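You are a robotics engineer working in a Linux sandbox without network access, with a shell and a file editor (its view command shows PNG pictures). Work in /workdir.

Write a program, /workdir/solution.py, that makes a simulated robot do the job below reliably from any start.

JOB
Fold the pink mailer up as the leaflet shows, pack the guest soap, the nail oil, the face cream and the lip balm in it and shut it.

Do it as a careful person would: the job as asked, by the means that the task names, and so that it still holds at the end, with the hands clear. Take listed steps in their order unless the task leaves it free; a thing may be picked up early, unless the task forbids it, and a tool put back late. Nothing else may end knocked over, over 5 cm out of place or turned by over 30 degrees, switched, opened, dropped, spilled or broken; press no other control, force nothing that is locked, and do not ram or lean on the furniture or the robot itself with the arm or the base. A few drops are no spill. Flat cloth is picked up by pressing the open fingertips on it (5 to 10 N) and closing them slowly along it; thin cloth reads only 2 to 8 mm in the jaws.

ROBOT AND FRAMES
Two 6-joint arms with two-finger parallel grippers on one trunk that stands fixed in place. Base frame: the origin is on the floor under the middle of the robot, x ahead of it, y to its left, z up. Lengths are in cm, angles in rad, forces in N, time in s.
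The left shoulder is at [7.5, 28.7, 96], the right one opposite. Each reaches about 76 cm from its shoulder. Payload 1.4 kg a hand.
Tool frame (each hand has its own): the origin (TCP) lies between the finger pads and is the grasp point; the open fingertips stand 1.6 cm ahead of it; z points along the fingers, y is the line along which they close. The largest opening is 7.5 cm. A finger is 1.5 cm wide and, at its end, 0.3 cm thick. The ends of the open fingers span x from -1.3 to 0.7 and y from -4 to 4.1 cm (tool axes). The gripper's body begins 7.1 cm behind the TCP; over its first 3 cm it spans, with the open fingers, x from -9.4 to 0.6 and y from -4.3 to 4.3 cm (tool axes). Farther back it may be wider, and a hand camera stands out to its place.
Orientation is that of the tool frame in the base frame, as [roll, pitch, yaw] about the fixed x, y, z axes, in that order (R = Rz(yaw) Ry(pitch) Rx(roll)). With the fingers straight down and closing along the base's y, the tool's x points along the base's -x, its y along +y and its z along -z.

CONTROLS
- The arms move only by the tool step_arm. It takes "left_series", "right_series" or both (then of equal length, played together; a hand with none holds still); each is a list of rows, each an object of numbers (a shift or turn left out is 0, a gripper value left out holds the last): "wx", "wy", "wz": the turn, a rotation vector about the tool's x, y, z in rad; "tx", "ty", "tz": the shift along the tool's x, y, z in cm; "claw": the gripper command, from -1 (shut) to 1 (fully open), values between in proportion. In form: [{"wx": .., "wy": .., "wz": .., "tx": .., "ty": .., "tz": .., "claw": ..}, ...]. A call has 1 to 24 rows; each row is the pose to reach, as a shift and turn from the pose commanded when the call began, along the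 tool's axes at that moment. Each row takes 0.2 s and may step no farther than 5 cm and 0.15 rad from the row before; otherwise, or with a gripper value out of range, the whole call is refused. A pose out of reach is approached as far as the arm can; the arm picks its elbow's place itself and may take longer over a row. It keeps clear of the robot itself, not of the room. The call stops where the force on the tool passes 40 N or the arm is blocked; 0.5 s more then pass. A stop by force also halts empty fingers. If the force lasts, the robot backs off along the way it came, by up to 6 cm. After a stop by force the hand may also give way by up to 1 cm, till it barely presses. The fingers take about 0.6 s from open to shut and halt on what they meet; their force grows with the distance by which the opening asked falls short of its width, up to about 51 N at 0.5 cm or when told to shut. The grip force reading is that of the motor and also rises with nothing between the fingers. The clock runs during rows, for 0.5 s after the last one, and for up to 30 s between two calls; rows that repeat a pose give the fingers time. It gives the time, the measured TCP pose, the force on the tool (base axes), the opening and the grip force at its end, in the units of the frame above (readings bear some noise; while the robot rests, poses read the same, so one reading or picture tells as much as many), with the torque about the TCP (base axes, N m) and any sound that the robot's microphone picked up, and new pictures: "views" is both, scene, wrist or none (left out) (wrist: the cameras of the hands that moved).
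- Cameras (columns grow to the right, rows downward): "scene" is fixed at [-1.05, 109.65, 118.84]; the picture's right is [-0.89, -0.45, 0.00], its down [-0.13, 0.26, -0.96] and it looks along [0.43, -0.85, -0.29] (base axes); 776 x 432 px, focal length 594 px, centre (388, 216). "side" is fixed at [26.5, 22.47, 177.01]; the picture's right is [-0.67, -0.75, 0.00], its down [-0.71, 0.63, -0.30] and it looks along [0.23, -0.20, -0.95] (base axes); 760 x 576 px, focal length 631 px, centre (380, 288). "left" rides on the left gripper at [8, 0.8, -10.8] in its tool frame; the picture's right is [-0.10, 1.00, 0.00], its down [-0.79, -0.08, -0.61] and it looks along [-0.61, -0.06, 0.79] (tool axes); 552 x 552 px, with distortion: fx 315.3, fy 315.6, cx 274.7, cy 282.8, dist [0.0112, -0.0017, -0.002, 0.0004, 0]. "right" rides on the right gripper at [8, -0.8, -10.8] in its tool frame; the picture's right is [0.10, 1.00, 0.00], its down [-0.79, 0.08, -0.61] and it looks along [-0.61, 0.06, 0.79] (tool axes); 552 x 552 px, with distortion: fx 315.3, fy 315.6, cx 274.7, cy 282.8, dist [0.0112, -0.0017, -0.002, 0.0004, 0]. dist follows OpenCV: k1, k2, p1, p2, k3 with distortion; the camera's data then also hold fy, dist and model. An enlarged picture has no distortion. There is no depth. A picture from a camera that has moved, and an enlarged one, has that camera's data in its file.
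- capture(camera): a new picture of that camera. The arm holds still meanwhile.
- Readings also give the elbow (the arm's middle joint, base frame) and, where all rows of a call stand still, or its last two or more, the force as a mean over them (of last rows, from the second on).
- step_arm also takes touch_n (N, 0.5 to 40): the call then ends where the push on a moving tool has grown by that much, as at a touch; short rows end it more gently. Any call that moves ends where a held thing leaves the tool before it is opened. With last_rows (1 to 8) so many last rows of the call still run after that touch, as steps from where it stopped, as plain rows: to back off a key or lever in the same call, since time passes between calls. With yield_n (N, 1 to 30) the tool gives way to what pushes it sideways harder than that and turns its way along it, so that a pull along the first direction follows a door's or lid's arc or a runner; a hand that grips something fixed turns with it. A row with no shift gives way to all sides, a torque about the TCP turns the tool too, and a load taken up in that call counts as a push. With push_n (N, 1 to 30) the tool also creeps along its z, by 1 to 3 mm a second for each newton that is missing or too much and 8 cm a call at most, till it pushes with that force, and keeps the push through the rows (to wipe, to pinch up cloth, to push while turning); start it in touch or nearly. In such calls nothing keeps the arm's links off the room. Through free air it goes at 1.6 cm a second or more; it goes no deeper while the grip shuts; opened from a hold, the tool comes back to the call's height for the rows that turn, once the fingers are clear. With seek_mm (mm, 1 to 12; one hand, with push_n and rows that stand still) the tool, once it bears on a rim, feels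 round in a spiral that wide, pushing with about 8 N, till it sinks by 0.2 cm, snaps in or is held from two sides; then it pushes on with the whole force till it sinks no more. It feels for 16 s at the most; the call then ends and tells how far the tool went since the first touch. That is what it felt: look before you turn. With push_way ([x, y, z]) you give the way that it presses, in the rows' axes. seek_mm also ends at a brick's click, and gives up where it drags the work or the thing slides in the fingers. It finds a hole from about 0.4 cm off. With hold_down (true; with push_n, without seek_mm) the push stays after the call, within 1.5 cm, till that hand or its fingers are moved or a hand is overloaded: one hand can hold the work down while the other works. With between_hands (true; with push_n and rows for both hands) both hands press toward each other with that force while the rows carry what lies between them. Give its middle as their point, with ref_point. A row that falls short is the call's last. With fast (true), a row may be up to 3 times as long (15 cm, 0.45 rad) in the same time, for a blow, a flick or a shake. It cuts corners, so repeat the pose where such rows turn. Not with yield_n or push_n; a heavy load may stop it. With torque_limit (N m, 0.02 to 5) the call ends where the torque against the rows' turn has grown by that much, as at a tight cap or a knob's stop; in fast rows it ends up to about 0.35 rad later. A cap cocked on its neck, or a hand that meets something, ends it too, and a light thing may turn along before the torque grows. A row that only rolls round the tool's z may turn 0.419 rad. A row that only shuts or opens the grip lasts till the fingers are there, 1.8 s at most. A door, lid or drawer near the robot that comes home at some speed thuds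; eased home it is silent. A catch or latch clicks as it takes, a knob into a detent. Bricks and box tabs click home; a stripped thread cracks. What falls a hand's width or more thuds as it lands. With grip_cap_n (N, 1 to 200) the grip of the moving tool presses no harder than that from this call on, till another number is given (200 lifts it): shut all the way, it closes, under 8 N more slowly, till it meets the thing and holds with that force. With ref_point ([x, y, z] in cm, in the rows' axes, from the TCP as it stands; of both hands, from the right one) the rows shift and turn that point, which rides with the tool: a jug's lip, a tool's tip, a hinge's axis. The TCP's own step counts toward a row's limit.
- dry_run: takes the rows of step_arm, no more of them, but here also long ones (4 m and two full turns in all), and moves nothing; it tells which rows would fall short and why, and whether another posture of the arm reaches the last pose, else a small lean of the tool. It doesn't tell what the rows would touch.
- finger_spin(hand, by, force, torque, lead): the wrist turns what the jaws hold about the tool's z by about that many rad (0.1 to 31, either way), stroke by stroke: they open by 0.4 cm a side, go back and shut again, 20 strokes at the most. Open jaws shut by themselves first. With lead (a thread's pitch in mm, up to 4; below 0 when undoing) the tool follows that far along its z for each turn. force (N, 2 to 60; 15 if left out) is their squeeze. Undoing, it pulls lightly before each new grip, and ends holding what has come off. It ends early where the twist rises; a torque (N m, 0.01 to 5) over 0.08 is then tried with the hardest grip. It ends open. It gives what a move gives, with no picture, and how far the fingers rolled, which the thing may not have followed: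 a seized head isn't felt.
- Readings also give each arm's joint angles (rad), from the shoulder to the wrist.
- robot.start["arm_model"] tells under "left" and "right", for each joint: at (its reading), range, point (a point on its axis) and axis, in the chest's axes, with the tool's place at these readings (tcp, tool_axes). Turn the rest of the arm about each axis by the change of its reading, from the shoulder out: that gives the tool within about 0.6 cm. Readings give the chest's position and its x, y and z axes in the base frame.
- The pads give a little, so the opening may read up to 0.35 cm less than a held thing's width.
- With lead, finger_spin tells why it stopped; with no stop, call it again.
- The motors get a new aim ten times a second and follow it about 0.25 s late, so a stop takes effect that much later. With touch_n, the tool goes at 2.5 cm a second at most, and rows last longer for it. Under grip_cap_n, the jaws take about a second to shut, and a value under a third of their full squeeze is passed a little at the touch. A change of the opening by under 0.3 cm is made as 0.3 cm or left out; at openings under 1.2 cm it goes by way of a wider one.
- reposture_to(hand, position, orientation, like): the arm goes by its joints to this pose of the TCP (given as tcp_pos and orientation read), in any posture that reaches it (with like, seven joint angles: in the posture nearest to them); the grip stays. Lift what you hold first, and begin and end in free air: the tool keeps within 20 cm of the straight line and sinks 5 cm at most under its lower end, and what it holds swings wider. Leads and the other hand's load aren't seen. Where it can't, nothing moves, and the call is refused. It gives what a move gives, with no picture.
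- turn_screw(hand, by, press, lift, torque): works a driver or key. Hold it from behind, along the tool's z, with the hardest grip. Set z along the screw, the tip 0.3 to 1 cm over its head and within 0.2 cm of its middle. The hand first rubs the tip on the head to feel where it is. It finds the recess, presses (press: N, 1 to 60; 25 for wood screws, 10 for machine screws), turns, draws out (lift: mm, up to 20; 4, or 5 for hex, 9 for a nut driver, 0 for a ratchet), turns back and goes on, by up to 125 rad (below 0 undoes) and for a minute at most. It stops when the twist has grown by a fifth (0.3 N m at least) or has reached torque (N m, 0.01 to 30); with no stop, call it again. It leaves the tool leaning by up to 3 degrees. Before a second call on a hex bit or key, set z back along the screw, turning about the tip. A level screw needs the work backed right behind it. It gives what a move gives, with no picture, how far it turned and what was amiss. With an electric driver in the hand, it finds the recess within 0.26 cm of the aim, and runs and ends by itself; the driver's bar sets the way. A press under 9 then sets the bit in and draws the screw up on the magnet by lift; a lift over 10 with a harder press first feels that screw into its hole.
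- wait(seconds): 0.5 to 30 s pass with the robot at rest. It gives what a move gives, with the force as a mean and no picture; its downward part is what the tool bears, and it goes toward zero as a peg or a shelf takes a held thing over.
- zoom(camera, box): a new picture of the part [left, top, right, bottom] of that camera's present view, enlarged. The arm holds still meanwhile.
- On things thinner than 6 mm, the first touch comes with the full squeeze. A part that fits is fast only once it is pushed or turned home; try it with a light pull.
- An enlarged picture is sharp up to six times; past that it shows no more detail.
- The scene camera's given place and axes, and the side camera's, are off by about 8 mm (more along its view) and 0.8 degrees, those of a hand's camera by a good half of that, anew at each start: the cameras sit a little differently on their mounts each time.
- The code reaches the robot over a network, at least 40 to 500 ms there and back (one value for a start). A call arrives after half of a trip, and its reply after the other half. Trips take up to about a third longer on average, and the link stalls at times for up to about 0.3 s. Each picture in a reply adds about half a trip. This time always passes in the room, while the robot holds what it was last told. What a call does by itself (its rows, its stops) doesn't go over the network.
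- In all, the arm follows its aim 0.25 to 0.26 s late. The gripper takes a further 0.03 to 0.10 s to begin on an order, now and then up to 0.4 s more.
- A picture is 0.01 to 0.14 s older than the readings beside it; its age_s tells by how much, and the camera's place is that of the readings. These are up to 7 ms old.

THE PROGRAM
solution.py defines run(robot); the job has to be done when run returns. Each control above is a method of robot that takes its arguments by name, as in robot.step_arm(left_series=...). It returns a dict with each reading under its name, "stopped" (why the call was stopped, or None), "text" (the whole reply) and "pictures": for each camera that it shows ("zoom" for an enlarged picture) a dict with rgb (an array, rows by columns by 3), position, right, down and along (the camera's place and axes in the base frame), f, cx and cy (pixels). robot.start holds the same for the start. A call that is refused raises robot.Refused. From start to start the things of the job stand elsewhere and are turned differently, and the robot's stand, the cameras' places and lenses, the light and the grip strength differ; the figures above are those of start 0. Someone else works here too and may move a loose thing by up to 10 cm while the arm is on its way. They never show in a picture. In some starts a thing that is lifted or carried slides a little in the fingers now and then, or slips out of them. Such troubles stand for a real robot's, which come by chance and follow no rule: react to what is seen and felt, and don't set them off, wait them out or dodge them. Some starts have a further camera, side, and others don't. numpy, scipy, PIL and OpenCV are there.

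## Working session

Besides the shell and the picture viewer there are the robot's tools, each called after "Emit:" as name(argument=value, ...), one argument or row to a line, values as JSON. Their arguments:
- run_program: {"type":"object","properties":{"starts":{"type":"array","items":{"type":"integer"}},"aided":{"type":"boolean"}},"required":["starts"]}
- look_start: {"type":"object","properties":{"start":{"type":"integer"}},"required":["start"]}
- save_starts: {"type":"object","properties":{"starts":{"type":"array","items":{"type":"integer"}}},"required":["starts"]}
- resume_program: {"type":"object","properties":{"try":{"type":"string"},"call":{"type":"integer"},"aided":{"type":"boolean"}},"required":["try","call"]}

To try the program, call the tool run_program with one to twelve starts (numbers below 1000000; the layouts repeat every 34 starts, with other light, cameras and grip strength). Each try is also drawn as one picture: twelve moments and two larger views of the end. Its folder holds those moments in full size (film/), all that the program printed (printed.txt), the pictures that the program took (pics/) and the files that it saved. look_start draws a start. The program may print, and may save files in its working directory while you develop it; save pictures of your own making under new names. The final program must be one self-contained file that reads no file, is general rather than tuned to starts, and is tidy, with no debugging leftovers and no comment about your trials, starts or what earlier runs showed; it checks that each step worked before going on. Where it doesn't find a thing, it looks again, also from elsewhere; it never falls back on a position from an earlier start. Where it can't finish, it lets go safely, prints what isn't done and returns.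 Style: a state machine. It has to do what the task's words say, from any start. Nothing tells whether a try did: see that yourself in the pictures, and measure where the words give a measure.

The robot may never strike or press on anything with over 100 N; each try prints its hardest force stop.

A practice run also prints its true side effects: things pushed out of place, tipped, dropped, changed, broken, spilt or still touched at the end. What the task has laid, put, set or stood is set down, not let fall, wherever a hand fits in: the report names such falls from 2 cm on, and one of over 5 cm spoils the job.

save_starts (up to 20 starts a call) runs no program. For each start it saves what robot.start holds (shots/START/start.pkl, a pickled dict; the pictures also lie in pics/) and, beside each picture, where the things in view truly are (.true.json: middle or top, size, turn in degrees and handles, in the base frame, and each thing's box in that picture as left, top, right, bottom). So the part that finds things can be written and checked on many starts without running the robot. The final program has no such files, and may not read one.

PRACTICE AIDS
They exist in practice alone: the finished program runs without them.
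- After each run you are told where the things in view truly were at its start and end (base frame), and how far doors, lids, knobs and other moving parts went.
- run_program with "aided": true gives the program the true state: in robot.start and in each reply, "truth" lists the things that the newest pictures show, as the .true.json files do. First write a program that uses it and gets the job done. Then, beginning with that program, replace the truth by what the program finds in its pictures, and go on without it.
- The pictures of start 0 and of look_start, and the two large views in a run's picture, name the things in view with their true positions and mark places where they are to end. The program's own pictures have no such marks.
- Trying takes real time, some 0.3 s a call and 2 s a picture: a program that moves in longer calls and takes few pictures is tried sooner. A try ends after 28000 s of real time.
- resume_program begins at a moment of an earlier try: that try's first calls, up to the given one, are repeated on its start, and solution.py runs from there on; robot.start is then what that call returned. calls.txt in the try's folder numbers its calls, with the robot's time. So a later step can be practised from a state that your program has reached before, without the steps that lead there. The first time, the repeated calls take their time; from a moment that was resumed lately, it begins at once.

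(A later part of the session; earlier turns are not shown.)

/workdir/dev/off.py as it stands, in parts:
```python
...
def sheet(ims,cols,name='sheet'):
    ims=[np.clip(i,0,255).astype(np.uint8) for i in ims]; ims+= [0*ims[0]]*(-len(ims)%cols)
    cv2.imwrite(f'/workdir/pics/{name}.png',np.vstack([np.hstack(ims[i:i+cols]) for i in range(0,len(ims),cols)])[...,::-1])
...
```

```bash
cd /workdir && python dev/sum.py 081 28 | cut -c1-170 | head -24; cat src/[a-j]_*.py > solution.py && cp solution.py dev/final_082.py && rm -rf dev/src_bak082 && cp -r src dev/src_bak082 && python dev/lint.py
```

```text
== 081_start28
ridge l [l-0.15 @463] > 478  (46 13 4) front=91 back=90 lfe=90 lbe=85 lo=89 lt=93 li=86 rfe=83 rbe=90 ro=89 rt=93 ri=86 ERR rfe-7
ridge r [r-0.11 @478] > 494   ERR rfe-5
pack guest soap locate relay take pack guest soap locate take T:517 guest soap has been moved; > 521  
pack guest soap locate take packed pack nail oil locate take packed pack face cream locate carry > 570  (46 13 -18) 
pack face cream locate carry > 587  (44 7 1) 
pack face cream locate take packed pack lip balm locate take packed tuck carry > 630  (45 17 -2) 
[r-0.51 @630] > 646  tuck=58
wing l [l-0.88 @646] > 668  lw=89
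wing r [r-1.08 @668] T:680 right lost card; > 686  lid=3 rw=25
wing r [r-1.16 @686] > 705  lid=0 rw=84
wing r [r-0.86 @705] > 721  rw=93
shutting carry > 732  (53 11 62) 
[l-0.38 @732] > 749  tuck=91 lw=112 lid=85 ERR lid-5 lw+23
lid [l0.00 @749] > 759  tuck=97 ERR lid-8 tuck+8 lw+22
END 761 2340.9 clicks 4 cpu 75 {'left': array([0.1
used once: ['__name__', '__getitem__']
long []
```

Emit:
run_program(
  starts=[29,30,31,32,33,62,71],
)

```text
start 29: the program ran to its end; ended at 1656 s after 565 calls; force stops 0; side effects: none; picture: runs/082_start29/film.png
truly, at the start (base frame, cm): pink mailer middle [42.5, 24.7, 74.1], turned -123.0 degrees; guest soap middle [39.8, -16.1, 75.6], turned 8.0 degrees; pink mailer inside top [42.8, 24.5, 74.3], turned -123.0 degrees; nail oil middle [49.4, -24.9, 75.8], turned 8.0 degrees; face cream middle [48.4, -15.0, 75.9], turned 8.0 degrees; lip balm middle [40.8, -26.1, 75.4], turned 8.0 degrees; pink mailer right outer wall middle [35.8, 14.4, 74.1], turned to -0.0 degrees (shut 90.0, open 0.0); pink mailer right wall top middle [34.0, 11.7, 74.1], turned to 0.0 degrees (shut 90.0, open 0.0); pink mailer right front ear middle [29.1, 19.6, 74.1], turned to -0.0 degrees (shut 90.0, open 0.0); pink mailer right inner wall middle [32.3, 9.0, 74.1], turned to 0.0 degrees (shut 90.0, open 0.0); gift goods board middle [44.6, -20.5, 74.3], turned 8.0 degrees; pink mailer right back ear middle [43.3, 10.5, 74.1], turned to 0.0 degrees (shut 90.0, open 0.0); pink mailer front wall middle [35.3, 29.3, 74.1], turned to 0.0 degrees (shut 90.0, open 0.0); pink mailer back wall middle [49.6, 20.0, 74.1], turned to -0.0 degrees (shut 90.0, open 0.0); pink mailer right lid wing middle [51.1, 6.7, 74.1], turned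 to 0.0 degrees (shut 90.0, open 0.0); pink mailer lid middle [56.7, 15.4, 74.1], turned to -0.0 degrees (shut 90.0, open 0.0)
truly, at the end (base frame, cm): pink mailer middle [36.0, 3.9, 74.1], turned -68.0 degrees; guest soap middle [37.7, 4.6, 75.3], turned 114.0 degrees; nail oil middle [34.3, 3.1, 75.5], turned 111.0 degrees; face cream middle [38.8, -0.8, 75.6], turned 128.0 degrees; lip balm middle [35.1, 9.4, 75.1], turned 42.0 degrees; gift goods board middle [44.6, -20.5, 74.3], turned 8.0 degrees; pink mailer right wall top middle [39.3, -4.5, 79.9], turned to 93.3 degrees (shut 90.0, open 0.0); pink mailer left wall top middle [32.6, 12.2, 79.9], turned to 93.4 degrees (shut 90.0, open 0.0); pink mailer right front ear middle [36.4, -5.7, 77.0], turned to 89.5 degrees (shut 90.0, open 0.0); pink mailer right outer wall middle [39.4, -4.8, 77.1], turned to 89.5 degrees (shut 90.0, open 0.0); pink mailer left outer wall middle [32.5, 12.5, 77.1], turned to 89.5 degrees (shut 90.0, open 0.0); pink mailer right lid wing middle [39.1, -3.8, 77.6], turned to 88.9 degrees (shut 90.0, open 0.0); pink mailer left back ear middle [35.5, 13.4, 76.9], turned to 89.5 degrees (shut 90.0, open 0.0); pink mailer right inner wall middle [39.2, -4.2, 77.1], turned to 86.0 degrees (shut 90.0, open 0.0); pink mailer left lid wing middle [32.9, 11.5, 77.6], turned to 88.9 degrees (shut 90.0, open 0.0); pink mailer left inner wall middle [32.8, 11.9, 77.1], turned to 85.8 degrees (shut 90.0, open 0.0)
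truly, parts that move: pink mailer right outer wall turns from 90 (shut) to 0 (open) degrees: -0 at the start, -0 to 90.5 on the way, 89.5 at the end; pink mailer right wall top turns from 90 (shut) to 0 (open) degrees: 0 at the start, -0.1 to 98 on the way, 93.3 at the end; pink mailer right front ear turns from 90 (shut) to 0 (open) degrees: -0 at the start, -0.3 to 144.6 on the way, 89.5 at the end; pink mailer right inner wall turns from 90 (shut) to 0 (open) degrees: 0 at the start, 0 to 120.1 on the way, 86 at the end; pink mailer right back ear turns from 90 (shut) to 0 (open) degrees: 0 at the start, -1.6 to 141.7 on the way, 89.5 at the end; pink mailer front wall turns from 90 (shut) to 0 (open) degrees: 0 at the start, -0.3 to 134.3 on the way, 89.1 at the end; pink mailer back wall turns from 90 (shut) to 0 (open) degrees: -0 at the start, -0 to 91.3 on the way, 91.3 at the end; pink mailer right lid wing turns from 90 (shut) to 0 (open) degrees: 0 at the start, 0 to 147.9 on the way, 88.9 at the end
The mailer is folded, packed and shut.

start 30: the program ran to its end; ended at 1854 s after 638 calls; force stops 0; side effects: none; picture: runs/082_start30/film.png
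truly, at the start (base frame, cm): pink mailer middle [46.8, 21.6, 74.1], turned -53.0 degrees; guest soap middle [53.4, -17.6, 75.6], turned 70.0 degrees; pink mailer inside top [47.1, 21.8, 74.3], turned -53.0 degrees; nail oil middle [65.7, -13.1, 75.8], turned 70.0 degrees; face cream middle [56.4, -9.4, 75.9], turned 70.0 degrees; lip balm middle [62.7, -21.3, 75.4], turned 70.0 degrees; pink mailer front wall middle [40.0, 16.5, 74.1], turned to 0.0 degrees (shut 90.0, open 0.0); pink mailer left front ear middle [33.2, 25.8, 74.1], turned to -0.0 degrees (shut 90.0, open 0.0); pink mailer right front ear middle [46.9, 7.3, 74.1], turned to -0.0 degrees (shut 90.0, open 0.0); pink mailer left outer wall middle [39.5, 31.4, 74.1], turned to -0.0 degrees (shut 90.0, open 0.0); pink mailer right outer wall middle [54.1, 11.7, 74.1], turned to -0.0 degrees (shut 90.0, open 0.0); pink mailer left wall top middle [37.6, 34.0, 74.1], turned to 0.0 degrees (shut 90.0, open 0.0); pink mailer right wall top middle [56.0, 9.1, 74.1], turned to 0.0 degrees (shut 90.0, open 0.0); pink mailer left inner wall middle [35.7, 36.6, 74.1], turned to 0.0 degrees (shut 90.0, open 0.0); pink mailer right inner wall middle [57.9, 6.6, 74.1], turned to 0.0 degrees (shut 90.0, open 0.0); pink mailer back wall middle [53.7, 26.7, 74.1], turned to -0.0 degrees (shut 90.0, open 0.0)
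truly, at the end (base frame, cm): pink mailer middle [45.1, 11.7, 74.1], turned -39.0 degrees; guest soap middle [46.9, 13.6, 75.3], turned 139.0 degrees; nail oil middle [44.8, 10.9, 75.5], turned 141.0 degrees; face cream middle [50.2, 8.9, 75.6], turned -140.0 degrees; lip balm middle [41.7, 16.1, 75.1], turned -166.0 degrees; pink mailer left wall top middle [38.1, 17.4, 79.9], turned to 93.5 degrees (shut 90.0, open 0.0); pink mailer left back ear middle [40.0, 19.8, 76.9], turned to 89.5 degrees (shut 90.0, open 0.0); pink mailer left outer wall middle [37.8, 17.6, 77.1], turned to 89.5 degrees (shut 90.0, open 0.0); pink mailer left lid wing middle [38.7, 16.9, 77.6], turned to 88.9 degrees (shut 90.0, open 0.0); pink mailer left inner wall middle [38.4, 17.1, 77.1], turned to 85.8 degrees (shut 90.0, open 0.0); pink mailer left front ear middle [36.1, 14.9, 76.9], turned to 89.5 degrees (shut 90.0, open 0.0)
truly, parts that move: pink mailer front wall turns from 90 (shut) to 0 (open) degrees: 0 at the start, -1.7 to 127.9 on the way, 89.3 at the end; pink mailer left front ear turns from 90 (shut) to 0 (open) degrees: -0 at the start, -0 to 149.6 on the way, 89.5 at the end; pink mailer right front ear turns from 90 (shut) to 0 (open) degrees: -0 at the start, -0 to 143.6 on the way, 89.5 at the end; pink mailer left outer wall turns from 90 (shut) to 0 (open) degrees: -0 at the start, -0 to 90.5 on the way, 89.5 at the end; pink mailer right outer wall turns from 90 (shut) to 0 (open) degrees: -0 at the start, -0.6 to 90.5 on the way, 89.5 at the end; pink mailer left wall top turns from 90 (shut) to 0 (open) degrees: 0 at the start, -0.1 to 98 on the way, 93.5 at the end; pink mailer right wall top turns from 90 (shut) to 0 (open) degrees: 0 at the start,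 -0.3 to 99.4 on the way, 92.7 at the end; pink mailer left inner wall turns from 90 (shut) to 0 (open) degrees: 0 at the start, 0 to 115 on the way, 85.8 at the end
The mailer is folded, packed and shut.

start 31: the program ran to its end; ended at 1612 s after 568 calls; force stops 0; side effects: none; picture: runs/082_start31/film.png
truly, at the start (base frame, cm): pink mailer middle [43.2, 21.1, 74.1], turned -117.0 degrees; guest soap middle [58.3, -15.4, 75.6], turned -36.0 degrees; pink mailer inside top [43.6, 20.9, 74.3], turned -117.0 degrees; nail oil middle [59.1, -28.5, 75.8], turned -36.0 degrees; face cream middle [65.3, -20.6, 75.9], turned -36.0 degrees; lip balm middle [52.1, -23.3, 75.4], turned -36.0 degrees; pink mailer right front ear middle [30.5, 14.7, 74.1], turned to -0.0 degrees (shut 90.0, open 0.0); pink mailer right outer wall middle [37.6, 10.2, 74.1], turned to -0.0 degrees (shut 90.0, open 0.0); pink mailer right wall top middle [36.2, 7.3, 74.1], turned to 0.0 degrees (shut 90.0, open 0.0); pink mailer right inner wall middle [34.7, 4.5, 74.1], turned to 0.0 degrees (shut 90.0, open 0.0); pink mailer front wall middle [35.6, 25.0, 74.1], turned to 0.0 degrees (shut 90.0, open 0.0); pink mailer right back ear middle [45.5, 7.0, 74.1], turned to 0.0 degrees (shut 90.0, open 0.0); pink mailer back wall middle [50.9, 17.2, 74.1], turned to -0.0 degrees (shut 90.0, open 0.0); pink mailer right lid wing middle [53.7, 4.1, 74.1], turned to 0.0 degrees (shut 90.0, open 0.0); pink mailer left front ear middle [41.0, 35.1, 74.1], turned to -0.0 degrees (shut 90.0, open 0.0); pink mailer left outer wall middle [48.8, 32.0, 74.1], turned to -0.0 degrees (shut 90.0, open 0.0)
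truly, at the end (base frame, cm): pink mailer middle [41.7, 9.3, 74.1], turned -61.0 degrees; guest soap middle [42.9, 9.9, 75.3], turned -59.0 degrees; nail oil middle [39.9, 8.0, 75.5], turned -57.0 degrees; face cream middle [40.7, 13.8, 75.6], turned 98.0 degrees; lip balm middle [44.8, 4.8, 75.1], turned 66.0 degrees; pink mailer left wall top middle [37.3, 17.1, 79.9], turned to 94.6 degrees (shut 90.0, open 0.0); pink mailer left outer wall middle [37.1, 17.4, 77.1], turned to 89.5 degrees (shut 90.0, open 0.0); pink mailer left back ear middle [40.0, 18.7, 76.9], turned to 89.5 degrees (shut 90.0, open 0.0); pink mailer left lid wing middle [37.7, 16.5, 77.6], turned to 88.9 degrees (shut 90.0, open 0.0); pink mailer left inner wall middle [37.5, 16.8, 77.0], turned to 84.7 degrees (shut 90.0, open 0.0); pink mailer left front ear middle [34.5, 15.6, 77.0], turned to 89.5 degrees (shut 90.0, open 0.0)
truly, parts that move: pink mailer right front ear turns from 90 (shut) to 0 (open) degrees: -0 at the start, -3.4 to 146 on the way, 89.5 at the end; pink mailer right outer wall turns from 90 (shut) to 0 (open) degrees: -0 at the start, -0 to 90.5 on the way, 89.5 at the end; pink mailer right wall top turns from 90 (shut) to 0 (open) degrees: 0 at the start, 0 to 94 on the way, 92.6 at the end; pink mailer right inner wall turns from 90 (shut) to 0 (open) degrees: 0 at the start, -0.3 to 121.5 on the way, 86.7 at the end; pink mailer front wall turns from 90 (shut) to 0 (open) degrees: 0 at the start, -1.3 to 137.2 on the way, 89.2 at the end; pink mailer right back ear turns from 90 (shut) to 0 (open) degrees: 0 at the start, -1 to 146.4 on the way, 89.5 at the end; pink mailer back wall turns from 90 (shut) to 0 (open) degrees: -0 at the start, -0 to 91.3 on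 the way, 91.2 at the end; pink mailer right lid wing turns from 90 (shut) to 0 (open) degrees: 0 at the start, 0 to 150.4 on the way, 88.9 at the end
The mailer is folded, packed and shut.

start 32: the program ran to its end; ended at 1761 s after 675 calls; force stops 0; side effects: none; picture: runs/082_start32/film.png
truly, at the start (base frame, cm): pink mailer middle [45.9, 14.8, 74.1], turned -142.0 degrees; guest soap middle [38.3, -29.5, 75.6], turned 165.0 degrees; pink mailer inside top [46.2, 14.5, 74.3], turned -142.0 degrees; nail oil middle [32.9, -17.7, 75.8], turned 165.0 degrees; face cream middle [30.0, -27.2, 75.9], turned 165.0 degrees; lip balm middle [41.3, -20.0, 75.4], turned 165.0 degrees; gift goods board middle [35.6, -23.6, 74.3], turned 165.0 degrees; pink mailer right inner wall middle [31.3, 3.2, 74.1], turned to 0.0 degrees (shut 90.0, open 0.0); pink mailer right wall top middle [33.8, 5.2, 74.1], turned to 0.0 degrees (shut 90.0, open 0.0); pink mailer right outer wall middle [36.3, 7.2, 74.1], turned to -0.0 degrees (shut 90.0, open 0.0); pink mailer right front ear middle [31.7, 14.3, 74.1], turned to -0.0 degrees (shut 90.0, open 0.0); pink mailer right back ear middle [42.2, 1.1, 74.1], turned to 0.0 degrees (shut 90.0, open 0.0); pink mailer right lid wing middle [48.4, -4.9, 74.1], turned to 0.0 degrees (shut 90.0, open 0.0); pink mailer front wall middle [40.6, 21.5, 74.1], turned to 0.0 degrees (shut 90.0, open 0.0); pink mailer back wall middle [51.2, 8.1, 74.1], turned to -0.0 degrees (shut 90.0, open 0.0); pink mailer lid middle [56.5, 1.6, 74.1], turned to -0.0 degrees (shut 90.0, open 0.0)
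truly, at the end (base frame, cm): pink mailer middle [36.7, 0.3, 74.1], turned -35.0 degrees; guest soap middle [37.9, 2.0, 75.3], turned 144.0 degrees; nail oil middle [35.5, -1.2, 75.5], turned -35.0 degrees; face cream middle [41.5, -1.8, 75.6], turned -146.0 degrees; lip balm middle [32.8, 4.6, 75.1], turned 16.0 degrees; gift goods board middle [35.6, -23.6, 74.3], turned 165.0 degrees; pink mailer right front ear middle [42.2, -7.5, 76.9], turned to 89.5 degrees (shut 90.0, open 0.0); pink mailer right wall top middle [44.0, -4.9, 79.9], turned to 93.9 degrees (shut 90.0, open 0.0); pink mailer front wall middle [33.4, -4.3, 77.0], turned to 89.3 degrees (shut 90.0, open 0.0); pink mailer tuck flap middle [33.6, -4.1, 76.9], turned to 88.1 degrees (shut 90.0, open 0.0); pink mailer right lid wing middle [43.4, -4.4, 77.6], turned to 88.9 degrees (shut 90.0, open 0.0); pink mailer right outer wall middle [44.3, -5.1, 77.1], turned to 89.5 degrees (shut 90.0, open 0.0); pink mailer right inner wall middle [43.7, -4.7, 77.1], turned to 85.4 degrees (shut 90.0, open 0.0)
truly, parts that move: pink mailer right inner wall turns from 90 (shut) to 0 (open) degrees: 0 at the start, 0 to 109.5 on the way, 85.4 at the end; pink mailer right wall top turns from 90 (shut) to 0 (open) degrees: 0 at the start, -0.1 to 99.5 on the way, 93.9 at the end; pink mailer right outer wall turns from 90 (shut) to 0 (open) degrees: -0 at the start, -0 to 90.4 on the way, 89.5 at the end; pink mailer right front ear turns from 90 (shut) to 0 (open) degrees: -0 at the start, -1.3 to 147.3 on the way, 89.5 at the end; pink mailer right back ear turns from 90 (shut) to 0 (open) degrees: 0 at the start, -1.7 to 139.8 on the way, 89.5 at the end; pink mailer right lid wing turns from 90 (shut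) to 0 (open) degrees: 0 at the start, 0 to 149.6 on the way, 88.9 at the end; pink mailer front wall turns from 90 (shut) to 0 (open) degrees: 0 at the start, -2 to 135.2 on the way, 89.3 at the end; pink mailer back wall turns from 90 (shut) to 0 (open) degrees: -0 at the start, -0 to 91.3 on the way, 91 at the end
The mailer is folded, packed and shut.

start 33: the program ran to its end; ended at 1973 s after 654 calls; force stops 0; side effects: none; picture: runs/082_start33/film.png
truly, at the start (base frame, cm): pink mailer middle [49.6, 22.7, 74.1], turned -92.0 degrees; guest soap middle [60.2, -26.9, 75.6], turned -149.0 degrees; pink mailer inside top [50.0, 22.6, 74.3], turned -92.0 degrees; nail oil middle [47.8, -22.7, 75.8], turned -149.0 degrees; face cream middle [52.8, -31.4, 75.9], turned -149.0 degrees; lip balm middle [55.3, -18.2, 75.4], turned -149.0 degrees; pink mailer right front ear middle [40.7, 11.5, 74.1], turned to -0.0 degrees (shut 90.0, open 0.0); pink mailer front wall middle [41.1, 23.0, 74.1], turned to 0.0 degrees (shut 90.0, open 0.0); pink mailer right outer wall middle [49.1, 10.4, 74.1], turned to -0.0 degrees (shut 90.0, open 0.0); pink mailer right wall top middle [48.9, 7.2, 74.1], turned to 0.0 degrees (shut 90.0, open 0.0); pink mailer right inner wall middle [48.8, 4.0, 74.1], turned to 0.0 degrees (shut 90.0, open 0.0); pink mailer left front ear middle [41.7, 34.5, 74.1], turned to -0.0 degrees (shut 90.0, open 0.0); pink mailer right back ear middle [57.5, 10.8, 74.1], turned to 0.0 degrees (shut 90.0, open 0.0); pink mailer back wall middle [58.2, 22.3, 74.1], turned to -0.0 degrees (shut 90.0, open 0.0); pink mailer left outer wall middle [50.1, 34.9, 74.1], turned to -0.0 degrees (shut 90.0, open 0.0); pink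 mailer left wall top middle [50.3, 38.1, 74.1], turned to 0.0 degrees (shut 90.0, open 0.0)
truly, at the end (base frame, cm): pink mailer middle [49.4, 15.7, 74.1], turned -36.0 degrees; guest soap middle [50.4, 17.0, 75.3], turned -33.0 degrees; pink mailer inside top [49.6, 16.0, 74.3], turned -36.0 degrees; nail oil middle [48.5, 14.1, 75.5], turned -36.0 degrees; face cream middle [54.6, 13.5, 75.6], turned 34.0 degrees; lip balm middle [45.9, 19.8, 75.1], turned -49.0 degrees; pink mailer left wall top middle [42.0, 21.0, 79.9], turned to 93.4 degrees (shut 90.0, open 0.0); gift goods board middle [54.0, -24.8, 74.3], turned -149.0 degrees; pink mailer left back ear middle [43.8, 23.5, 76.9], turned to 89.5 degrees (shut 90.0, open 0.0); pink mailer left outer wall middle [41.8, 21.2, 77.1], turned to 89.5 degrees (shut 90.0, open 0.0); pink mailer left lid wing middle [42.7, 20.5, 77.6], turned to 89.7 degrees (shut 90.0, open 0.0); pink mailer left inner wall middle [42.3, 20.7, 77.1], turned to 85.8 degrees (shut 90.0, open 0.0); pink mailer left front ear middle [40.2, 18.4, 77.0], turned to 89.5 degrees (shut 90.0, open 0.0)
truly, parts that move: pink mailer right front ear turns from 90 (shut) to 0 (open) degrees: -0 at the start, -0 to 141.9 on the way, 89.5 at the end; pink mailer front wall turns from 90 (shut) to 0 (open) degrees: 0 at the start, -1.9 to 129.8 on the way, 89.2 at the end; pink mailer right outer wall turns from 90 (shut) to 0 (open) degrees: -0 at the start, -0 to 90.5 on the way, 89.6 at the end; pink mailer right wall top turns from 90 (shut) to 0 (open) degrees: 0 at the start, -0.1 to 82.8 on the way, 82 at the end; pink mailer right inner wall turns from 90 (shut) to 0 (open) degrees: 0 at the start, 0 to 118.9 on the way, 97.2 at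 the end; pink mailer left front ear turns from 90 (shut) to 0 (open) degrees: -0 at the start, -0 to 145.2 on the way, 89.5 at the end; pink mailer right back ear turns from 90 (shut) to 0 (open) degrees: 0 at the start, -1.3 to 143.8 on the way, 89.5 at the end; pink mailer back wall turns from 90 (shut) to 0 (open) degrees: -0 at the start, -0 to 91.3 on the way, 91.2 at the end
The mailer is folded, packed and shut.

start 62: the program ran to its end; ended at 2060 s after 614 calls; force stops 1, the hardest at 40 N; side effects: none; picture: runs/082_start62/film.png
truly, at the start (base frame, cm): pink mailer middle [49.4, 33.6, 74.1], turned -77.0 degrees; guest soap middle [67.1, -10.3, 75.6], turned -109.0 degrees; pink mailer inside top [49.7, 33.7, 74.3], turned -77.0 degrees; nail oil middle [54.9, -15.0, 75.8], turned -109.0 degrees; face cream middle [64.3, -18.5, 75.9], turned -109.0 degrees; lip balm middle [57.7, -6.8, 75.4], turned -109.0 degrees; pink mailer right front ear middle [43.8, 20.5, 74.1], turned to -0.0 degrees (shut 90.0, open 0.0); pink mailer front wall middle [41.0, 31.7, 74.1], turned to 0.0 degrees (shut 90.0, open 0.0); pink mailer right outer wall middle [52.1, 21.7, 74.1], turned to -0.0 degrees (shut 90.0, open 0.0); pink mailer right wall top middle [52.9, 18.5, 74.1], turned to 0.0 degrees (shut 90.0, open 0.0); pink mailer right inner wall middle [53.6, 15.5, 74.1], turned to 0.0 degrees (shut 90.0, open 0.0); pink mailer left front ear middle [38.6, 42.9, 74.1], turned to -0.0 degrees (shut 90.0, open 0.0); pink mailer right back ear middle [60.2, 24.4, 74.1], turned to 0.0 degrees (shut 90.0, open 0.0); pink mailer left outer wall middle [46.6, 45.6, 74.1], turned to -0.0 degrees (shut 90.0, open 0.0); pink mailer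 back wall middle [57.7, 35.6, 74.1], turned to -0.0 degrees (shut 90.0, open 0.0); pink mailer left wall top middle [45.8, 48.7, 74.1], turned to 0.0 degrees (shut 90.0, open 0.0)
truly, at the end (base frame, cm): pink mailer middle [50.6, 11.9, 74.1], turned -11.0 degrees; guest soap middle [51.0, 13.8, 75.3], turned -12.0 degrees; pink mailer inside top [50.7, 12.3, 74.3], turned -11.0 degrees; nail oil middle [50.4, 10.3, 75.5], turned -9.0 degrees; face cream middle [45.7, 14.3, 75.6], turned 44.0 degrees; lip balm middle [56.0, 12.2, 75.1], turned 12.0 degrees; pink mailer left wall top middle [41.8, 13.6, 79.9], turned to 94.6 degrees (shut 90.0, open 0.0); pink mailer left back ear middle [42.4, 16.7, 76.9], turned to 89.5 degrees (shut 90.0, open 0.0)
truly, parts that move: pink mailer right front ear turns from 90 (shut) to 0 (open) degrees: -0 at the start, -2.3 to 144.3 on the way, 89.5 at the end; pink mailer front wall turns from 90 (shut) to 0 (open) degrees: 0 at the start, -1 to 136.3 on the way, 89.4 at the end; pink mailer right outer wall turns from 90 (shut) to 0 (open) degrees: -0 at the start, -6.1 to 90.4 on the way, 89.5 at the end; pink mailer right wall top turns from 90 (shut) to 0 (open) degrees: 0 at the start, -0.3 to 98.1 on the way, 92.9 at the end; pink mailer right inner wall turns from 90 (shut) to 0 (open) degrees: 0 at the start, -0.2 to 120.2 on the way, 86.4 at the end; pink mailer left front ear turns from 90 (shut) to 0 (open) degrees: -0 at the start, -2.3 to 148.8 on the way, 89.5 at the end; pink mailer right back ear turns from 90 (shut) to 0 (open) degrees: 0 at the start, -1.5 to 142.7 on the way, 89.5 at the end; pink mailer left outer wall turns from 90 (shut) to 0 (open) degrees: -0 at the start, -0.1 to 90.4 on the way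, 89.5 at the end
The mailer is folded, packed and shut.

start 71: the program ran to its end; ended at 1778 s after 579 calls; force stops 0; side effects: none; picture: runs/082_start71/film.png
truly, at the start (base frame, cm): pink mailer middle [46.2, 23.2, 74.1], turned -82.0 degrees; guest soap middle [63.4, -19.7, 75.6], turned 161.0 degrees; pink mailer inside top [46.6, 23.2, 74.3], turned -82.0 degrees; nail oil middle [58.7, -7.5, 75.8], turned 161.0 degrees; face cream middle [55.2, -16.9, 75.9], turned 161.0 degrees; lip balm middle [67.0, -10.4, 75.4], turned 161.0 degrees; pink mailer front wall middle [37.7, 22.0, 74.1], turned to 0.0 degrees (shut 90.0, open 0.0); pink mailer right front ear middle [39.4, 10.7, 74.1], turned to -0.0 degrees (shut 90.0, open 0.0); pink mailer right outer wall middle [47.8, 11.0, 74.1], turned to -0.0 degrees (shut 90.0, open 0.0); pink mailer left front ear middle [36.3, 33.4, 74.1], turned to -0.0 degrees (shut 90.0, open 0.0); pink mailer right wall top middle [48.3, 7.8, 74.1], turned to 0.0 degrees (shut 90.0, open 0.0); pink mailer right inner wall middle [48.7, 4.7, 74.1], turned to 0.0 degrees (shut 90.0, open 0.0); pink mailer left outer wall middle [44.5, 35.3, 74.1], turned to -0.0 degrees (shut 90.0, open 0.0); pink mailer back wall middle [54.6, 24.3, 74.1], turned to -0.0 degrees (shut 90.0, open 0.0); pink mailer right back ear middle [56.1, 12.9, 74.1], turned to 0.0 degrees (shut 90.0, open 0.0); pink mailer left wall top middle [44.1, 38.5, 74.1], turned to 0.0 degrees (shut 90.0, open 0.0)
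truly, at the end (base frame, cm): pink mailer middle [44.2, 8.8, 74.1], turned -38.0 degrees; guest soap middle [45.6, 10.2, 75.3], turned 145.0 degrees; nail oil middle [43.4, 7.5, 75.5], turned 141.0 degrees; face cream middle [49.1, 6.2, 75.6], turned -62.0 degrees; lip balm middle [39.2, 11.9, 75.1], turned -65.0 degrees; pink mailer left wall top middle [37.1, 14.3, 79.9], turned to 93.6 degrees (shut 90.0, open 0.0); pink mailer left back ear middle [39.0, 16.8, 76.9], turned to 89.5 degrees (shut 90.0, open 0.0); pink mailer left outer wall middle [36.8, 14.6, 77.1], turned to 89.5 degrees (shut 90.0, open 0.0); pink mailer left lid wing middle [37.7, 13.9, 77.6], turned to 88.9 degrees (shut 90.0, open 0.0)
truly, parts that move: pink mailer front wall turns from 90 (shut) to 0 (open) degrees: 0 at the start, 0 to 135.7 on the way, 89.2 at the end; pink mailer right front ear turns from 90 (shut) to 0 (open) degrees: -0 at the start, -1.7 to 146.5 on the way, 89.5 at the end; pink mailer right outer wall turns from 90 (shut) to 0 (open) degrees: -0 at the start, -5.7 to 90.5 on the way, 89.5 at the end; pink mailer left front ear turns from 90 (shut) to 0 (open) degrees: -0 at the start, -1.6 to 144.4 on the way, 89.5 at the end; pink mailer right wall top turns from 90 (shut) to 0 (open) degrees: 0 at the start, -2.4 to 98 on the way, 93.6 at the end; pink mailer right inner wall turns from 90 (shut) to 0 (open) degrees: 0 at the start, -2 to 116.4 on the way, 85.7 at the end; pink mailer left outer wall turns from 90 (shut) to 0 (open) degrees: -0 at the start, -0 to 90.4 on the way, 89.5 at the end; pink mailer back wall turns from 90 (shut) to 0 (open) degrees: -0 at the start, -0 to 91.3 on the way, 91.2 at the end
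The mailer is folded, packed and shut.
```

```bash
cd /workdir; ls runs/082_start33 | head; head -5 runs/082_start33/calls.txt; grep -il click runs/082_start33/*.txt; grep -n -i "stop" runs/082_start62/calls.txt | head; cat runs/082_start33/printed.txt; ls runs/082_start33/pics | wc -l
```

```text
calls.txt
film
film.png
pics
printed.txt
solution.py
1 0.1 s capture
2 2.4 s step_arm
3 3.5 s reposture_to
4 3.8 s capture
5 7.1 s step_arm
The mailer is folded, packed and shut.
298
```

View /workdir/runs/082_start33/film.png

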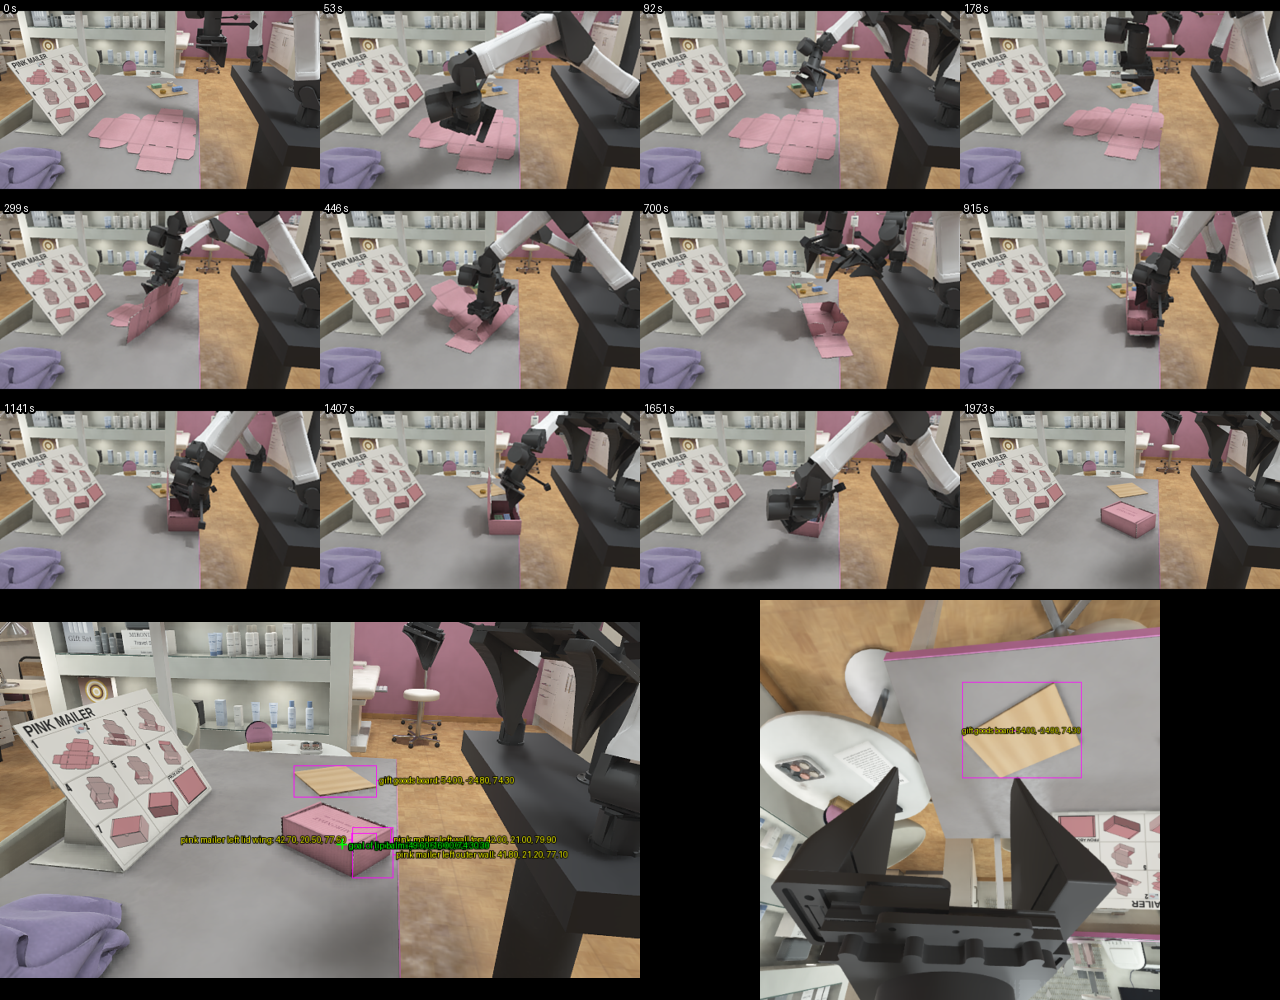

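```bash
cd /workdir && grep -n "def pressing_ridge" -A32 src/f_strokes.py; grep -n "def rolled" -B1 -A12 src/b_box.py; grep -n "LATCHED" src/*.py; awk '$2>880 && $2<1330 {printf "%s:%d:%s ", $1,$2,substr($4,1,4)}' runs/082_start33/calls.txt; cat dev/vs.py; cat dev/ridge.py
```

```text
499:def pressing_ridge(mailer, random, side):
500-    """The inner finger presses the top of a side down; the outer one stands that side up if it has sprung open."""
501-    stroke = Roll(mailer, random, 2000, touched=side_parts(side), behind=5, pace=0.8)
502-    stroke.aim(side, (-20, 45))
503-    start, lean = stroke.start, stroke.between(57, 67)
504-    stroke.costs += np.abs(lean - 63) / 30
505-    upright, tip = (90, *start[1:]), 8.9 + 6.4j - 1.4 * np.exp(1j * (90 - lean) * DEG)
506-    if mailer.rolled(side):
507-        for height in (3, 0.6):
508-            stroke.move(start, tip + height * 1j, lean, 5.2)
509-    else:
510-        for low in (17.5 + 4j, 16.3 + 0.7j, 13.5 + 0.7j) if start[0] < 42 else (stroke.point(start, 12) + 5 + 3j,):
511-            stroke.move(start, low, lean, WIDE, finger=1)
512-        for now, offset, force in ((max(start[0], 42), 1.2, 0), (72, 0.2, -2), (90, 0, -4)):
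513-            stroke.move((now, *start[1:]), stroke.point((now, *start[1:]), 12) + offset, lean, WIDE, force, 1)
514-        stroke.move(upright, tip, lean, 3.6, -4 - 1j)
515-        stroke.move(upright, tip, lean, 3.6, -4 - 12j, dwell=0.1)
516-    stroke.move((90, 90, min(start[2], 90)), tip - 0.4 - 0.5j, lean, 5.2, -3 - 21j, dwell=2.5, pace=0.3)
517-    stroke.move(upright, tip, lean, 5.2, pace=1.0)
518-    stroke.move(start, tip + 3 + 3j, lean, WIDE)
519-    stroke.move(start, tip + 8 + 7j, lean, WIDE, pace=1.4)
520-    return stroke
521-
522-
523-def folding_tuck(mailer, random, angle, dwell):
524-    """The fingers take the tuck and turn it, while they keep the lid upright."""
525-    stroke, start = Pinch(mailer, random, 3000), mailer['tuck']
526-    stroke.holding = holding_front
527-    rest = max(rest_angle(angle, dwell), start)
528-    stroke.take('tuck', spot(27.45, stroke.between(-6, 6), 0), EX, (-85, 85), 3.2, 4.5)
529-    for now in steps(start, angle, 20):
530-        stroke.move(mailer.changed({'tuck': now}), force=1.3 * effort(start, now) * EX, dwell=dwell * (now == angle))
531-    for now in steps(angle, rest, 25):
118-
119:    def rolled(self, side):
120-        return self[f'{side} outer'] > 78 and sum(self[f'{side} {part}'] for part in FLAP) > 235
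121-
122-    def curled(self, side):
123-        """Whether a side flap has been rolled in before; it is then taken by its outer wall."""
124-        return self[f'{side} top'] + self[f'{side} inner'] > 60
125-
126-    def changed(self, angles=(), place=None, lying='base'):
127-        other = Mailer(self.place if place is None else place, self.angles, lying)
128-        for name, angle in dict(angles).items():
129-            other.angles[NAMES.index(name)] = angle * DEG
130-        return other
131-
src/b_box.py:48:LATCHED = {name: {'top': 93, 'inner': 86}.get(name.split()[-1], 89.7)
src/h_bench.py:59:                self.mailer = self.seen = found.changed({name: LATCHED[name] for name in hidden}, lying=found.lying)
src/j_job.py:153:        self.bench.fixed = LATCHED
src/j_job.py:154:        self.bench.mailer = self.bench.seen = mailer.changed(LATCHED)
267:885:step 268:885:capt 269:885:capt 270:895:step 271:900:step 272:901:capt 273:904:step 274:906:step 275:911:step 276:915:step 277:916:wait 278:922:step 279:927:step 280:929:step 281:930:step 282:932:step 283:933:step 284:935:step 285:937:step 286:939:step 287:941:step 288:942:wait 289:944:step 290:948:step 291:953:step 292:957:step 293:961:step 294:963:wait 295:966:step 296:969:step 297:975:step 298:978:step 299:979:step 300:981:step 301:982:step 302:984:step 303:986:step 304:988:step 305:989:step 306:991:wait 307:993:step 308:998:step 309:1003:step 310:1009:step 311:1012:step 312:1016:step 313:1016:capt 314:1016:capt 315:1025:step 316:1030:step 317:1030:capt 318:1033:step 319:1035:step 320:1039:step 321:1045:step 322:1047:step 323:1050:wait 324:1054:step 325:1058:step 326:1060:step 327:1063:step 328:1063:capt 329:1063:capt 330:1073:step 331:1079:step 332:1079:capt 333:1082:step 334:1084:step 335:1089:step 336:1094:step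 337:1097:step 338:1100:wait 339:1105:step 340:1108:step 341:1110:step 342:1113:step 343:1113:capt 344:1113:capt 345:1124:step 346:1124:capt 347:1128:step 348:1129:step 349:1132:step 350:1138:step 351:1139:step 352:1141:step 353:1142:step 354:1144:step 355:1145:wait 356:1147:step 357:1151:step 358:1156:step 359:1162:step 360:1164:step 361:1167:step 362:1167:capt 363:1167:capt 364:1176:step 365:1181:step 366:1181:capt 367:1185:step 368:1187:step 369:1191:step 370:1196:step 371:1199:step 372:1202:wait 373:1207:step 374:1211:step 375:1213:step 376:1215:step 377:1215:capt 378:1216:capt 379:1227:step 380:1228:capt 381:1231:step 382:1233:step 383:1235:step 384:1241:step 385:1242:step 386:1244:step 387:1245:step 388:1247:step 389:1248:wait 390:1251:step 391:1255:step 392:1260:step 393:1265:step 394:1267:step 395:1270:step 396:1271:capt 397:1271:capt 398:1280:step 399:1286:step 400:1287:step 401:1287:capt 402:1291:step 403:1293:step 404:1297:step 405:1303:step 406:1305:step 407:1308:wait 408:1313:step 409:1317:step 410:1319:step 411:1322:step 412:1322:capt 413:1323:capt """python dev/vs.py COLS W RUN:call,call ... : views cropped round the pink"""
exec(open('/workdir/dev/off.py').read()); cols,W=map(int,sys.argv[1:3]); ims=[]
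for a in sys.argv[3:]:
    r,cs=a.split(':')
    for c in cs.split(','):
        v=load_views(r,f'{int(c):03d}?')[0]; lab,n=ndimage.label(opened(v.pink>.5,2)); ys,xs=np.nonzero(lab==np.bincount(lab.ravel())[1:].argmax()+1) if n else ([0,551],[0,551])
        s=min(max(np.ptp(xs),np.ptp(ys))+30,552); x,y=[int(np.clip((max(k)+min(k)-s)/2,0,552-s)) for k in (xs,ys)]
        im=cv2.resize(np.clip(v.rgb[y:y+s,x:x+s],0,255).astype(np.uint8),(W,W),interpolation=cv2.INTER_CUBIC); cv2.putText(im,v.name,(3,14),0,.5,(255,255,0),1); ims.append(im)
sheet(ims,cols)
import sys,re,glob
for f in sorted(glob.glob('/workdir/runs/05[57]_start*/log.txt')):
    L=open(f).read().split('\n'); last=''
    for i,l in enumerate(L):
        if l.startswith('-- pressing_ridge'):
            side=l.split()[-1][0]
            j=i+1
            while j<len(L) and not L[j].startswith('--'): j+=1
            seg=L[i:j]
            k=[n for n,x in enumerate(seg) if 'plan ' in x]
            if not k: continue
            k=k[0]
            def state(lines):
                n=[n for n,x in enumerate(lines) if 'LOOK' in x]
                if not n: return None
                a=dict((p,float(q)) for p,q in re.findall(r'(\w+)=(-?\d+)',lines[n[-1]])); e=dict((p,float(q)) for p,q in re.findall(r'(\w+)=(-?\d+)',lines[n[-1]+1]))
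                return {p:a.get(p,0)-e.get(p,0) for p in ['front','back',side+'fe',side+'be',side+'o',side+'t',side+'i']}
            s0=state(L[:i+k]); s1=state(seg[k:])
            if s0[side+'o']<80 or s0[side+'t']>86: continue
            pl=re.sub(r'\s+',' ',seg[k]).strip(); hand=pl.split()[1][0]
            mv=[re.sub(r'\s+',' ',x) for x in seg[k:] if re.match(r'\s+\. \d+ '+hand,x)]
            print(f.split('/')[3],side,pl[5:58],[int(v) for v in s0.values()],'->',s1 and [int(v) for v in s1.values()],mv[0][2:60] if mv else '', 'CLICK' if any('click' in x for x in seg) else '')
```

```bash
cd /workdir && ls runs/082_start33/pics | grep png | awk -F_ '$1>260 && $1<520' | tr '\n' ' '; sed -n 1,60p src/b_box.py; sed -n 395,498p src/f_strokes.py
```

```text
263_left.png 264_right.png 267_left.png 278_left.png 279_right.png 282_left.png 291_left.png 292_right.png 295_right.png 304_left.png 305_right.png 308_left.png 316_left.png 317_right.png 320_left.png 363_left.png 364_right.png 368_right.png 379_left.png 380_right.png 383_left.png 395_left.png 396_right.png 398_left.png 415_left.png 416_right.png 419_left.png 431_left.png 432_right.png 434_left.png 451_left.png 452_right.png 456_left.png 467_left.png 468_right.png 472_right.png 474_right.png 476_right.png 482_right.png 489_right.png 491_right.png 493_right.png 498_right.png 505_right.png 507_right.png 509_right.png 514_right.png 

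# ---------------------------------------------------------------- the mailer

CARD = 0.3
HALF_DEPTH, HALF_WIDTH = 5.68, 9.33
WALLS, FLAP = ('front', 'back'), ('outer', 'top', 'inner')
BROKEN = 23  # degrees at which a wall rests once its crease has given way
YIELD = np.array([0.8, 1.1, 0])  # N cm at which each cm of a crease along u or v gives way


def _arc(u, v, radius, first, last, count):
    return [(u + radius * np.cos(a), v + radius * np.sin(a)) for a in np.linspace(first, last, count) * DEG]


def _both_halves(half):
    return half + [(u, -v) for u, v in half[::-1] if abs(v) > 1e-6]


def _make_panels():
    """For each panel of the flat blank: its parent, a point and the axis of its crease, and its outline."""
    panels = {
        'base': (None, (0, 0), (1, 0), _both_halves([(-5.68, 9.33), (5.68, 9.33)])),
        'front': ('base', (-5.68, 0), (0, 1),
                  _both_halves([(-5.68, 9.0), (-11.43, 9.0)] + _arc(-11.43, 0, 1.05, 90, 0, 4))),
        'back': ('base', (5.68, 0), (0, -1), _both_halves([(5.68, 9.0), (11.4, 9.0)])),
        'lid': ('back', (11.4, 0), (0, -1), _both_halves([(11.4, 8.2), (22.3, 8.2)])),
        'tuck': ('lid', (22.3, 0), (0, -1), _both_halves([(22.3, 7.73)] + _arc(25.25, 5.53, 2.2, 90, 0, 5)))}
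    ear = [(6.0, 9.0), (6.0, 13.75), (6.4, 14.22), (9.65, 14.22), (11.05, 11.7), (11.25, 9.0)]
    wing = [(11.65, 8.2), (12.1, 9.65), (13.0, 10.85), (14.4, 12.0), (16.25, 13.07), (19.93, 13.07), (21.65, 8.2)]
    for side, s in SIDE.items():
        for name, parent, crease, outline in (
                ('front ear', 'front', 9.0, [(-u, v) for u, v in ear]),
                ('back ear', 'back', 9.0, ear),
                ('outer', 'base', 9.33, [(-5.78, 9.33), (5.78, 9.33), (5.78, 15.15), (-5.78, 15.15)]),
                ('top', f'{side} outer', 15.15, [(-5.38, 15.15), (5.38, 15.15), (5.35, 15.85), (-5.35, 15.85)]),
                ('inner', f'{side} top', 15.85,
                 [(-5.35, 15.85), (5.35, 15.85), (5.05, 21.37), (4.0, 21.37), (3.8, 21.7),
                                                (2.1, 21.7), (1.9, 21.37), (-1.9, 21.37), (-2.1, 21.7), (-3.8, 21.7),
                                                (-4.0, 21.37), (-5.05, 21.37)]),
                ('wing', 'lid', 8.2, wing)):
            panels[f'{side} {name}'] = (parent, (0, s * crease), (s, 0), [(u, s * v) for u, v in outline])
    return panels


PANELS = _make_panels()
NAMES = list(PANELS)
LATCHED = {name: {'top': 93, 'inner': 86}.get(name.split()[-1], 89.7)
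           for name in NAMES if name.split()[-1] in (*WALLS, *FLAP, 'ear')}
PARENT = [NAMES.index(p[0]) if p[0] else -1 for p in PANELS.values()]
CREASE_AT = np.array([(*p[1], 0.0) for p in PANELS.values()])
CREASE_AXIS = np.array([(*p[2], 0.0) for p in PANELS.values()])
OUTLINES = [np.array([(u, v, 0.0) for u, v in p[3]]) for p in PANELS.values()]
CREASE_MOMENT = {name: np.ptp(outline[np.abs((outline - at) @ np.cross(axis, EZ)) < 0.01] @ (axis * YIELD))
                 for name, outline, at, axis in list(zip(NAMES, OUTLINES, CREASE_AT, CREASE_AXIS))[1:]}
HULLS = [ConvexHull(outline[:, :2]).equations for outline in OUTLINES]


def _ancestry():
    """[i, j] tells whether panel i moves with the crease of panel j."""
def righting(mailer, random, side):
    return releasing(drawing_up(Stroke(mailer, random, 300), side, 9), 5.5)


def holding_front(work):
    """The fingers hold the front wall upright and press it on the table."""
    stroke = taking_front(work.mailer, work.random, 1500)
    stroke.move(work.mailer.changed({'front': 92}), force=-3 * EZ)
    stroke.hold_during(work.keys, 15)
    stroke.add(force=0.0)
    return stroke.leave()


class Roll(Stroke):
    """A hand works on a side flap. Points and forces are complex numbers: outward is real, upward imaginary."""

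    def aim(self, side, pitches):
        self.side, self.sign, self.names = side, SIDE[side], [f'{side} {part}' for part in FLAP]
        self.start = np.array([self.mailer[name] for name in self.names])
        self.u, self.pitch, self.twist = self.between(-1, 1.5), -self.sign * self.between(*pitches), self.either(0, 180)
        self.latest.shape = self.mailer.changed({'front': 90})
        self.holding = holding_front

    def shaped(self, angles):
        return self.mailer.changed({'front': 90, 'back': max(self.mailer['back'], 85), **dict(zip(self.names, angles))})

    def point(self, angles, v):
        """The place of a point on the flap's outer face."""
        at = self.shaped(angles).frame(self.names[2 * (v > 15.5)]) @ [0, self.sign * v, -CARD / 2, 1]
        return complex(self.sign * at[1], at[2])

    def move(self, angles, tip, lean=0.0, opening=0.0, force=0j, finger=-1, **changes):
        """Puts the tip of the inner (-1) or the outer (1) finger at a point."""
        pose = hand_pose(spot(self.u, self.sign * tip.real, tip.imag), heading_of(self.sign * EY), lean, self.pitch,
                         self.twist, finger * opening / 2)
        self.add(shape=self.shaped(angles), pose=pose, opening=opening, force=[0, self.sign * force.real, force.imag],
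                 **changes)

    def push(self, angles, force, opening, slant=0.0, offset=0j, **changes):
        """The inner finger pushes on the flap near its edge."""
        rise = sum(angles)
        lean = slant * np.interp(rise, [100, 220], [1, 0])
        bite = np.interp(rise, [90, 150], [1.8, 1.3]) + 1j * np.interp(rise, [150, 190], [0.3, 0])
        tip = self.point(angles, 21.37) + offset - np.exp(1j * np.maximum(90 - lean, rise) * DEG) * bite
        self.move(angles, tip, lean, opening,
                  force * (1j - np.interp(rise, [45, 75], [1.5, 0])) * np.exp(1j * rise * DEG), **changes)

    def curl(self, slant):
        """Scoops a straight flap up and bends it over the ears."""
        start = self.start
        if not self.mailer.rolled(OTHER[self.side]):
            releasing(drawing_up(self, self.side, 4), 4.5)
        self.push(start, 0, 0, slant, -3 + 4j, touched=self.names, behind=4.5, pace=1.6)
        self.push(start, 0, 0, slant, 2.5 + 4j)
        sagged = max(start[0] - 14, 11)
        self.push((sagged, *start[1:]), 0, 0, slant, 2.0, pace=1.0)
        for now in np.r_[sagged, steps(sagged, 90, 15)]:
            self.push((now, *start[1:] + 5 * (now > sagged)), 0.8, np.interp(now, [45, 90], [0, 5]), slant, pace=0.8)
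        for angles, force in (((91, 22, 8), 1.6), ((91, 45, 12), 1.8), ((90, 70, 16), 2.0), ((89, 88, 24), 2.0)):
            if sum(angles) > 90 + sum(start[1:]):
                self.push(angles, force, 7.0, slant, pace=0.7, steered=True)

    def stand_up(self, slant):
        """The outer finger stands a curled flap up, and the inner one comes down on it."""
        start = self.start
        self.move(start, self.point(start, 13.3) + 3 + 7j, slant, WIDE, finger=1, touched=side_parts(self.side),
                  behind=5)
        for now, offset, force in ((start[0], 3, 0), (start[0], 1, 0), (75, 0.3, -1.2), (90, 0, -2.2)):
            self.move((now, *start[1:]), self.point((now, *start[1:]), 13.3) + offset, slant, WIDE, force, 1, pace=0.8)
        self.move((90, 50, 66), 5.0 + 4.9j, 15, 4.7, -2.5)


def rolling_side(mailer, random, side):
    """A side flap is pushed up and over the ears, and the fingers close on the double wall and press down.

    Once both walls stand upright, they press so hard that they slide and draw the tabs into their slots.
    """
    stroke = Roll(mailer, random, 2000)
    stroke.aim(side, (5, 45))
    if mailer.rolled(side):
        for tip in (7.3 + 9.5j, 7.3 + 1.8j):
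            stroke.move(stroke.start, tip, 0, 3.4, touched=side_parts(side), behind=5)
    else:
        (stroke.stand_up if mailer.curled(side) else stroke.curl)(stroke.between(15, 40))
        for angles, tip, force in (((90, 80, 48), 5.3 + 3.5j, -1.5 - 2.5j), ((90, 85, 60), 5.7 + 2j, -3.5j),
                                   ((90, 85, 68), 6.1 + 1.3j, -2j)):
            stroke.move(angles, tip, 0, 9.6 - tip.real, force, touched=side_parts(side), steered=True, pace=0.5)
    stroke.move((90, 70, 110), 8.6 + 1.7j, 0, 0.78, -1, steered=False, dwell=1.5, pace=0.5)
    stroke.hold_during([], 21 if any(map(mailer.rolled, SIDE)) else 14)
    stroke.add(force=0.0)
    for opening, tip in ((1.6, 9.8 + 1.7j), (7.0, 9.9 + 1.9j), (7.0, 9.9 + 5j), (7.0, 12 + 10j)):
        stroke.move((90, 80, 100), tip, 0, opening, finger=1, pace=1.0)
    return stroke


def rolling_sides(mailer, random, first):
    """While one hand holds the side it has rolled, the other one rights the back wall and rolls the second side."""
    stroke, second = rolling_side(mailer, random, first), OTHER[first]
    upright = righting(stroke.keys[stroke.pause].shape, random, second)
    designs = [pressing_ridge] * int(mailer.curled(second)) + [rolling_side]
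    stroke.sequels = [upright] + [design(upright.latest.shape, random, second) for design in designs]
    return stroke
```

```bash
cd /workdir && python - <<'E'
import cv2,numpy as np
ims=[]
for n in '363_left 364_right 395_left 396_right 467_left 468_right'.split():
    im=cv2.imread(f'runs/082_start33/pics/{n}.png'); cv2.putText(im,n,(3,14),0,.5,(0,255,255),1); ims.append(im)
cv2.imwrite('pics/sheet.png',np.vstack([np.hstack(ims[0::2]),np.hstack(ims[1::2])]))
E
```

```text
(no output)
```

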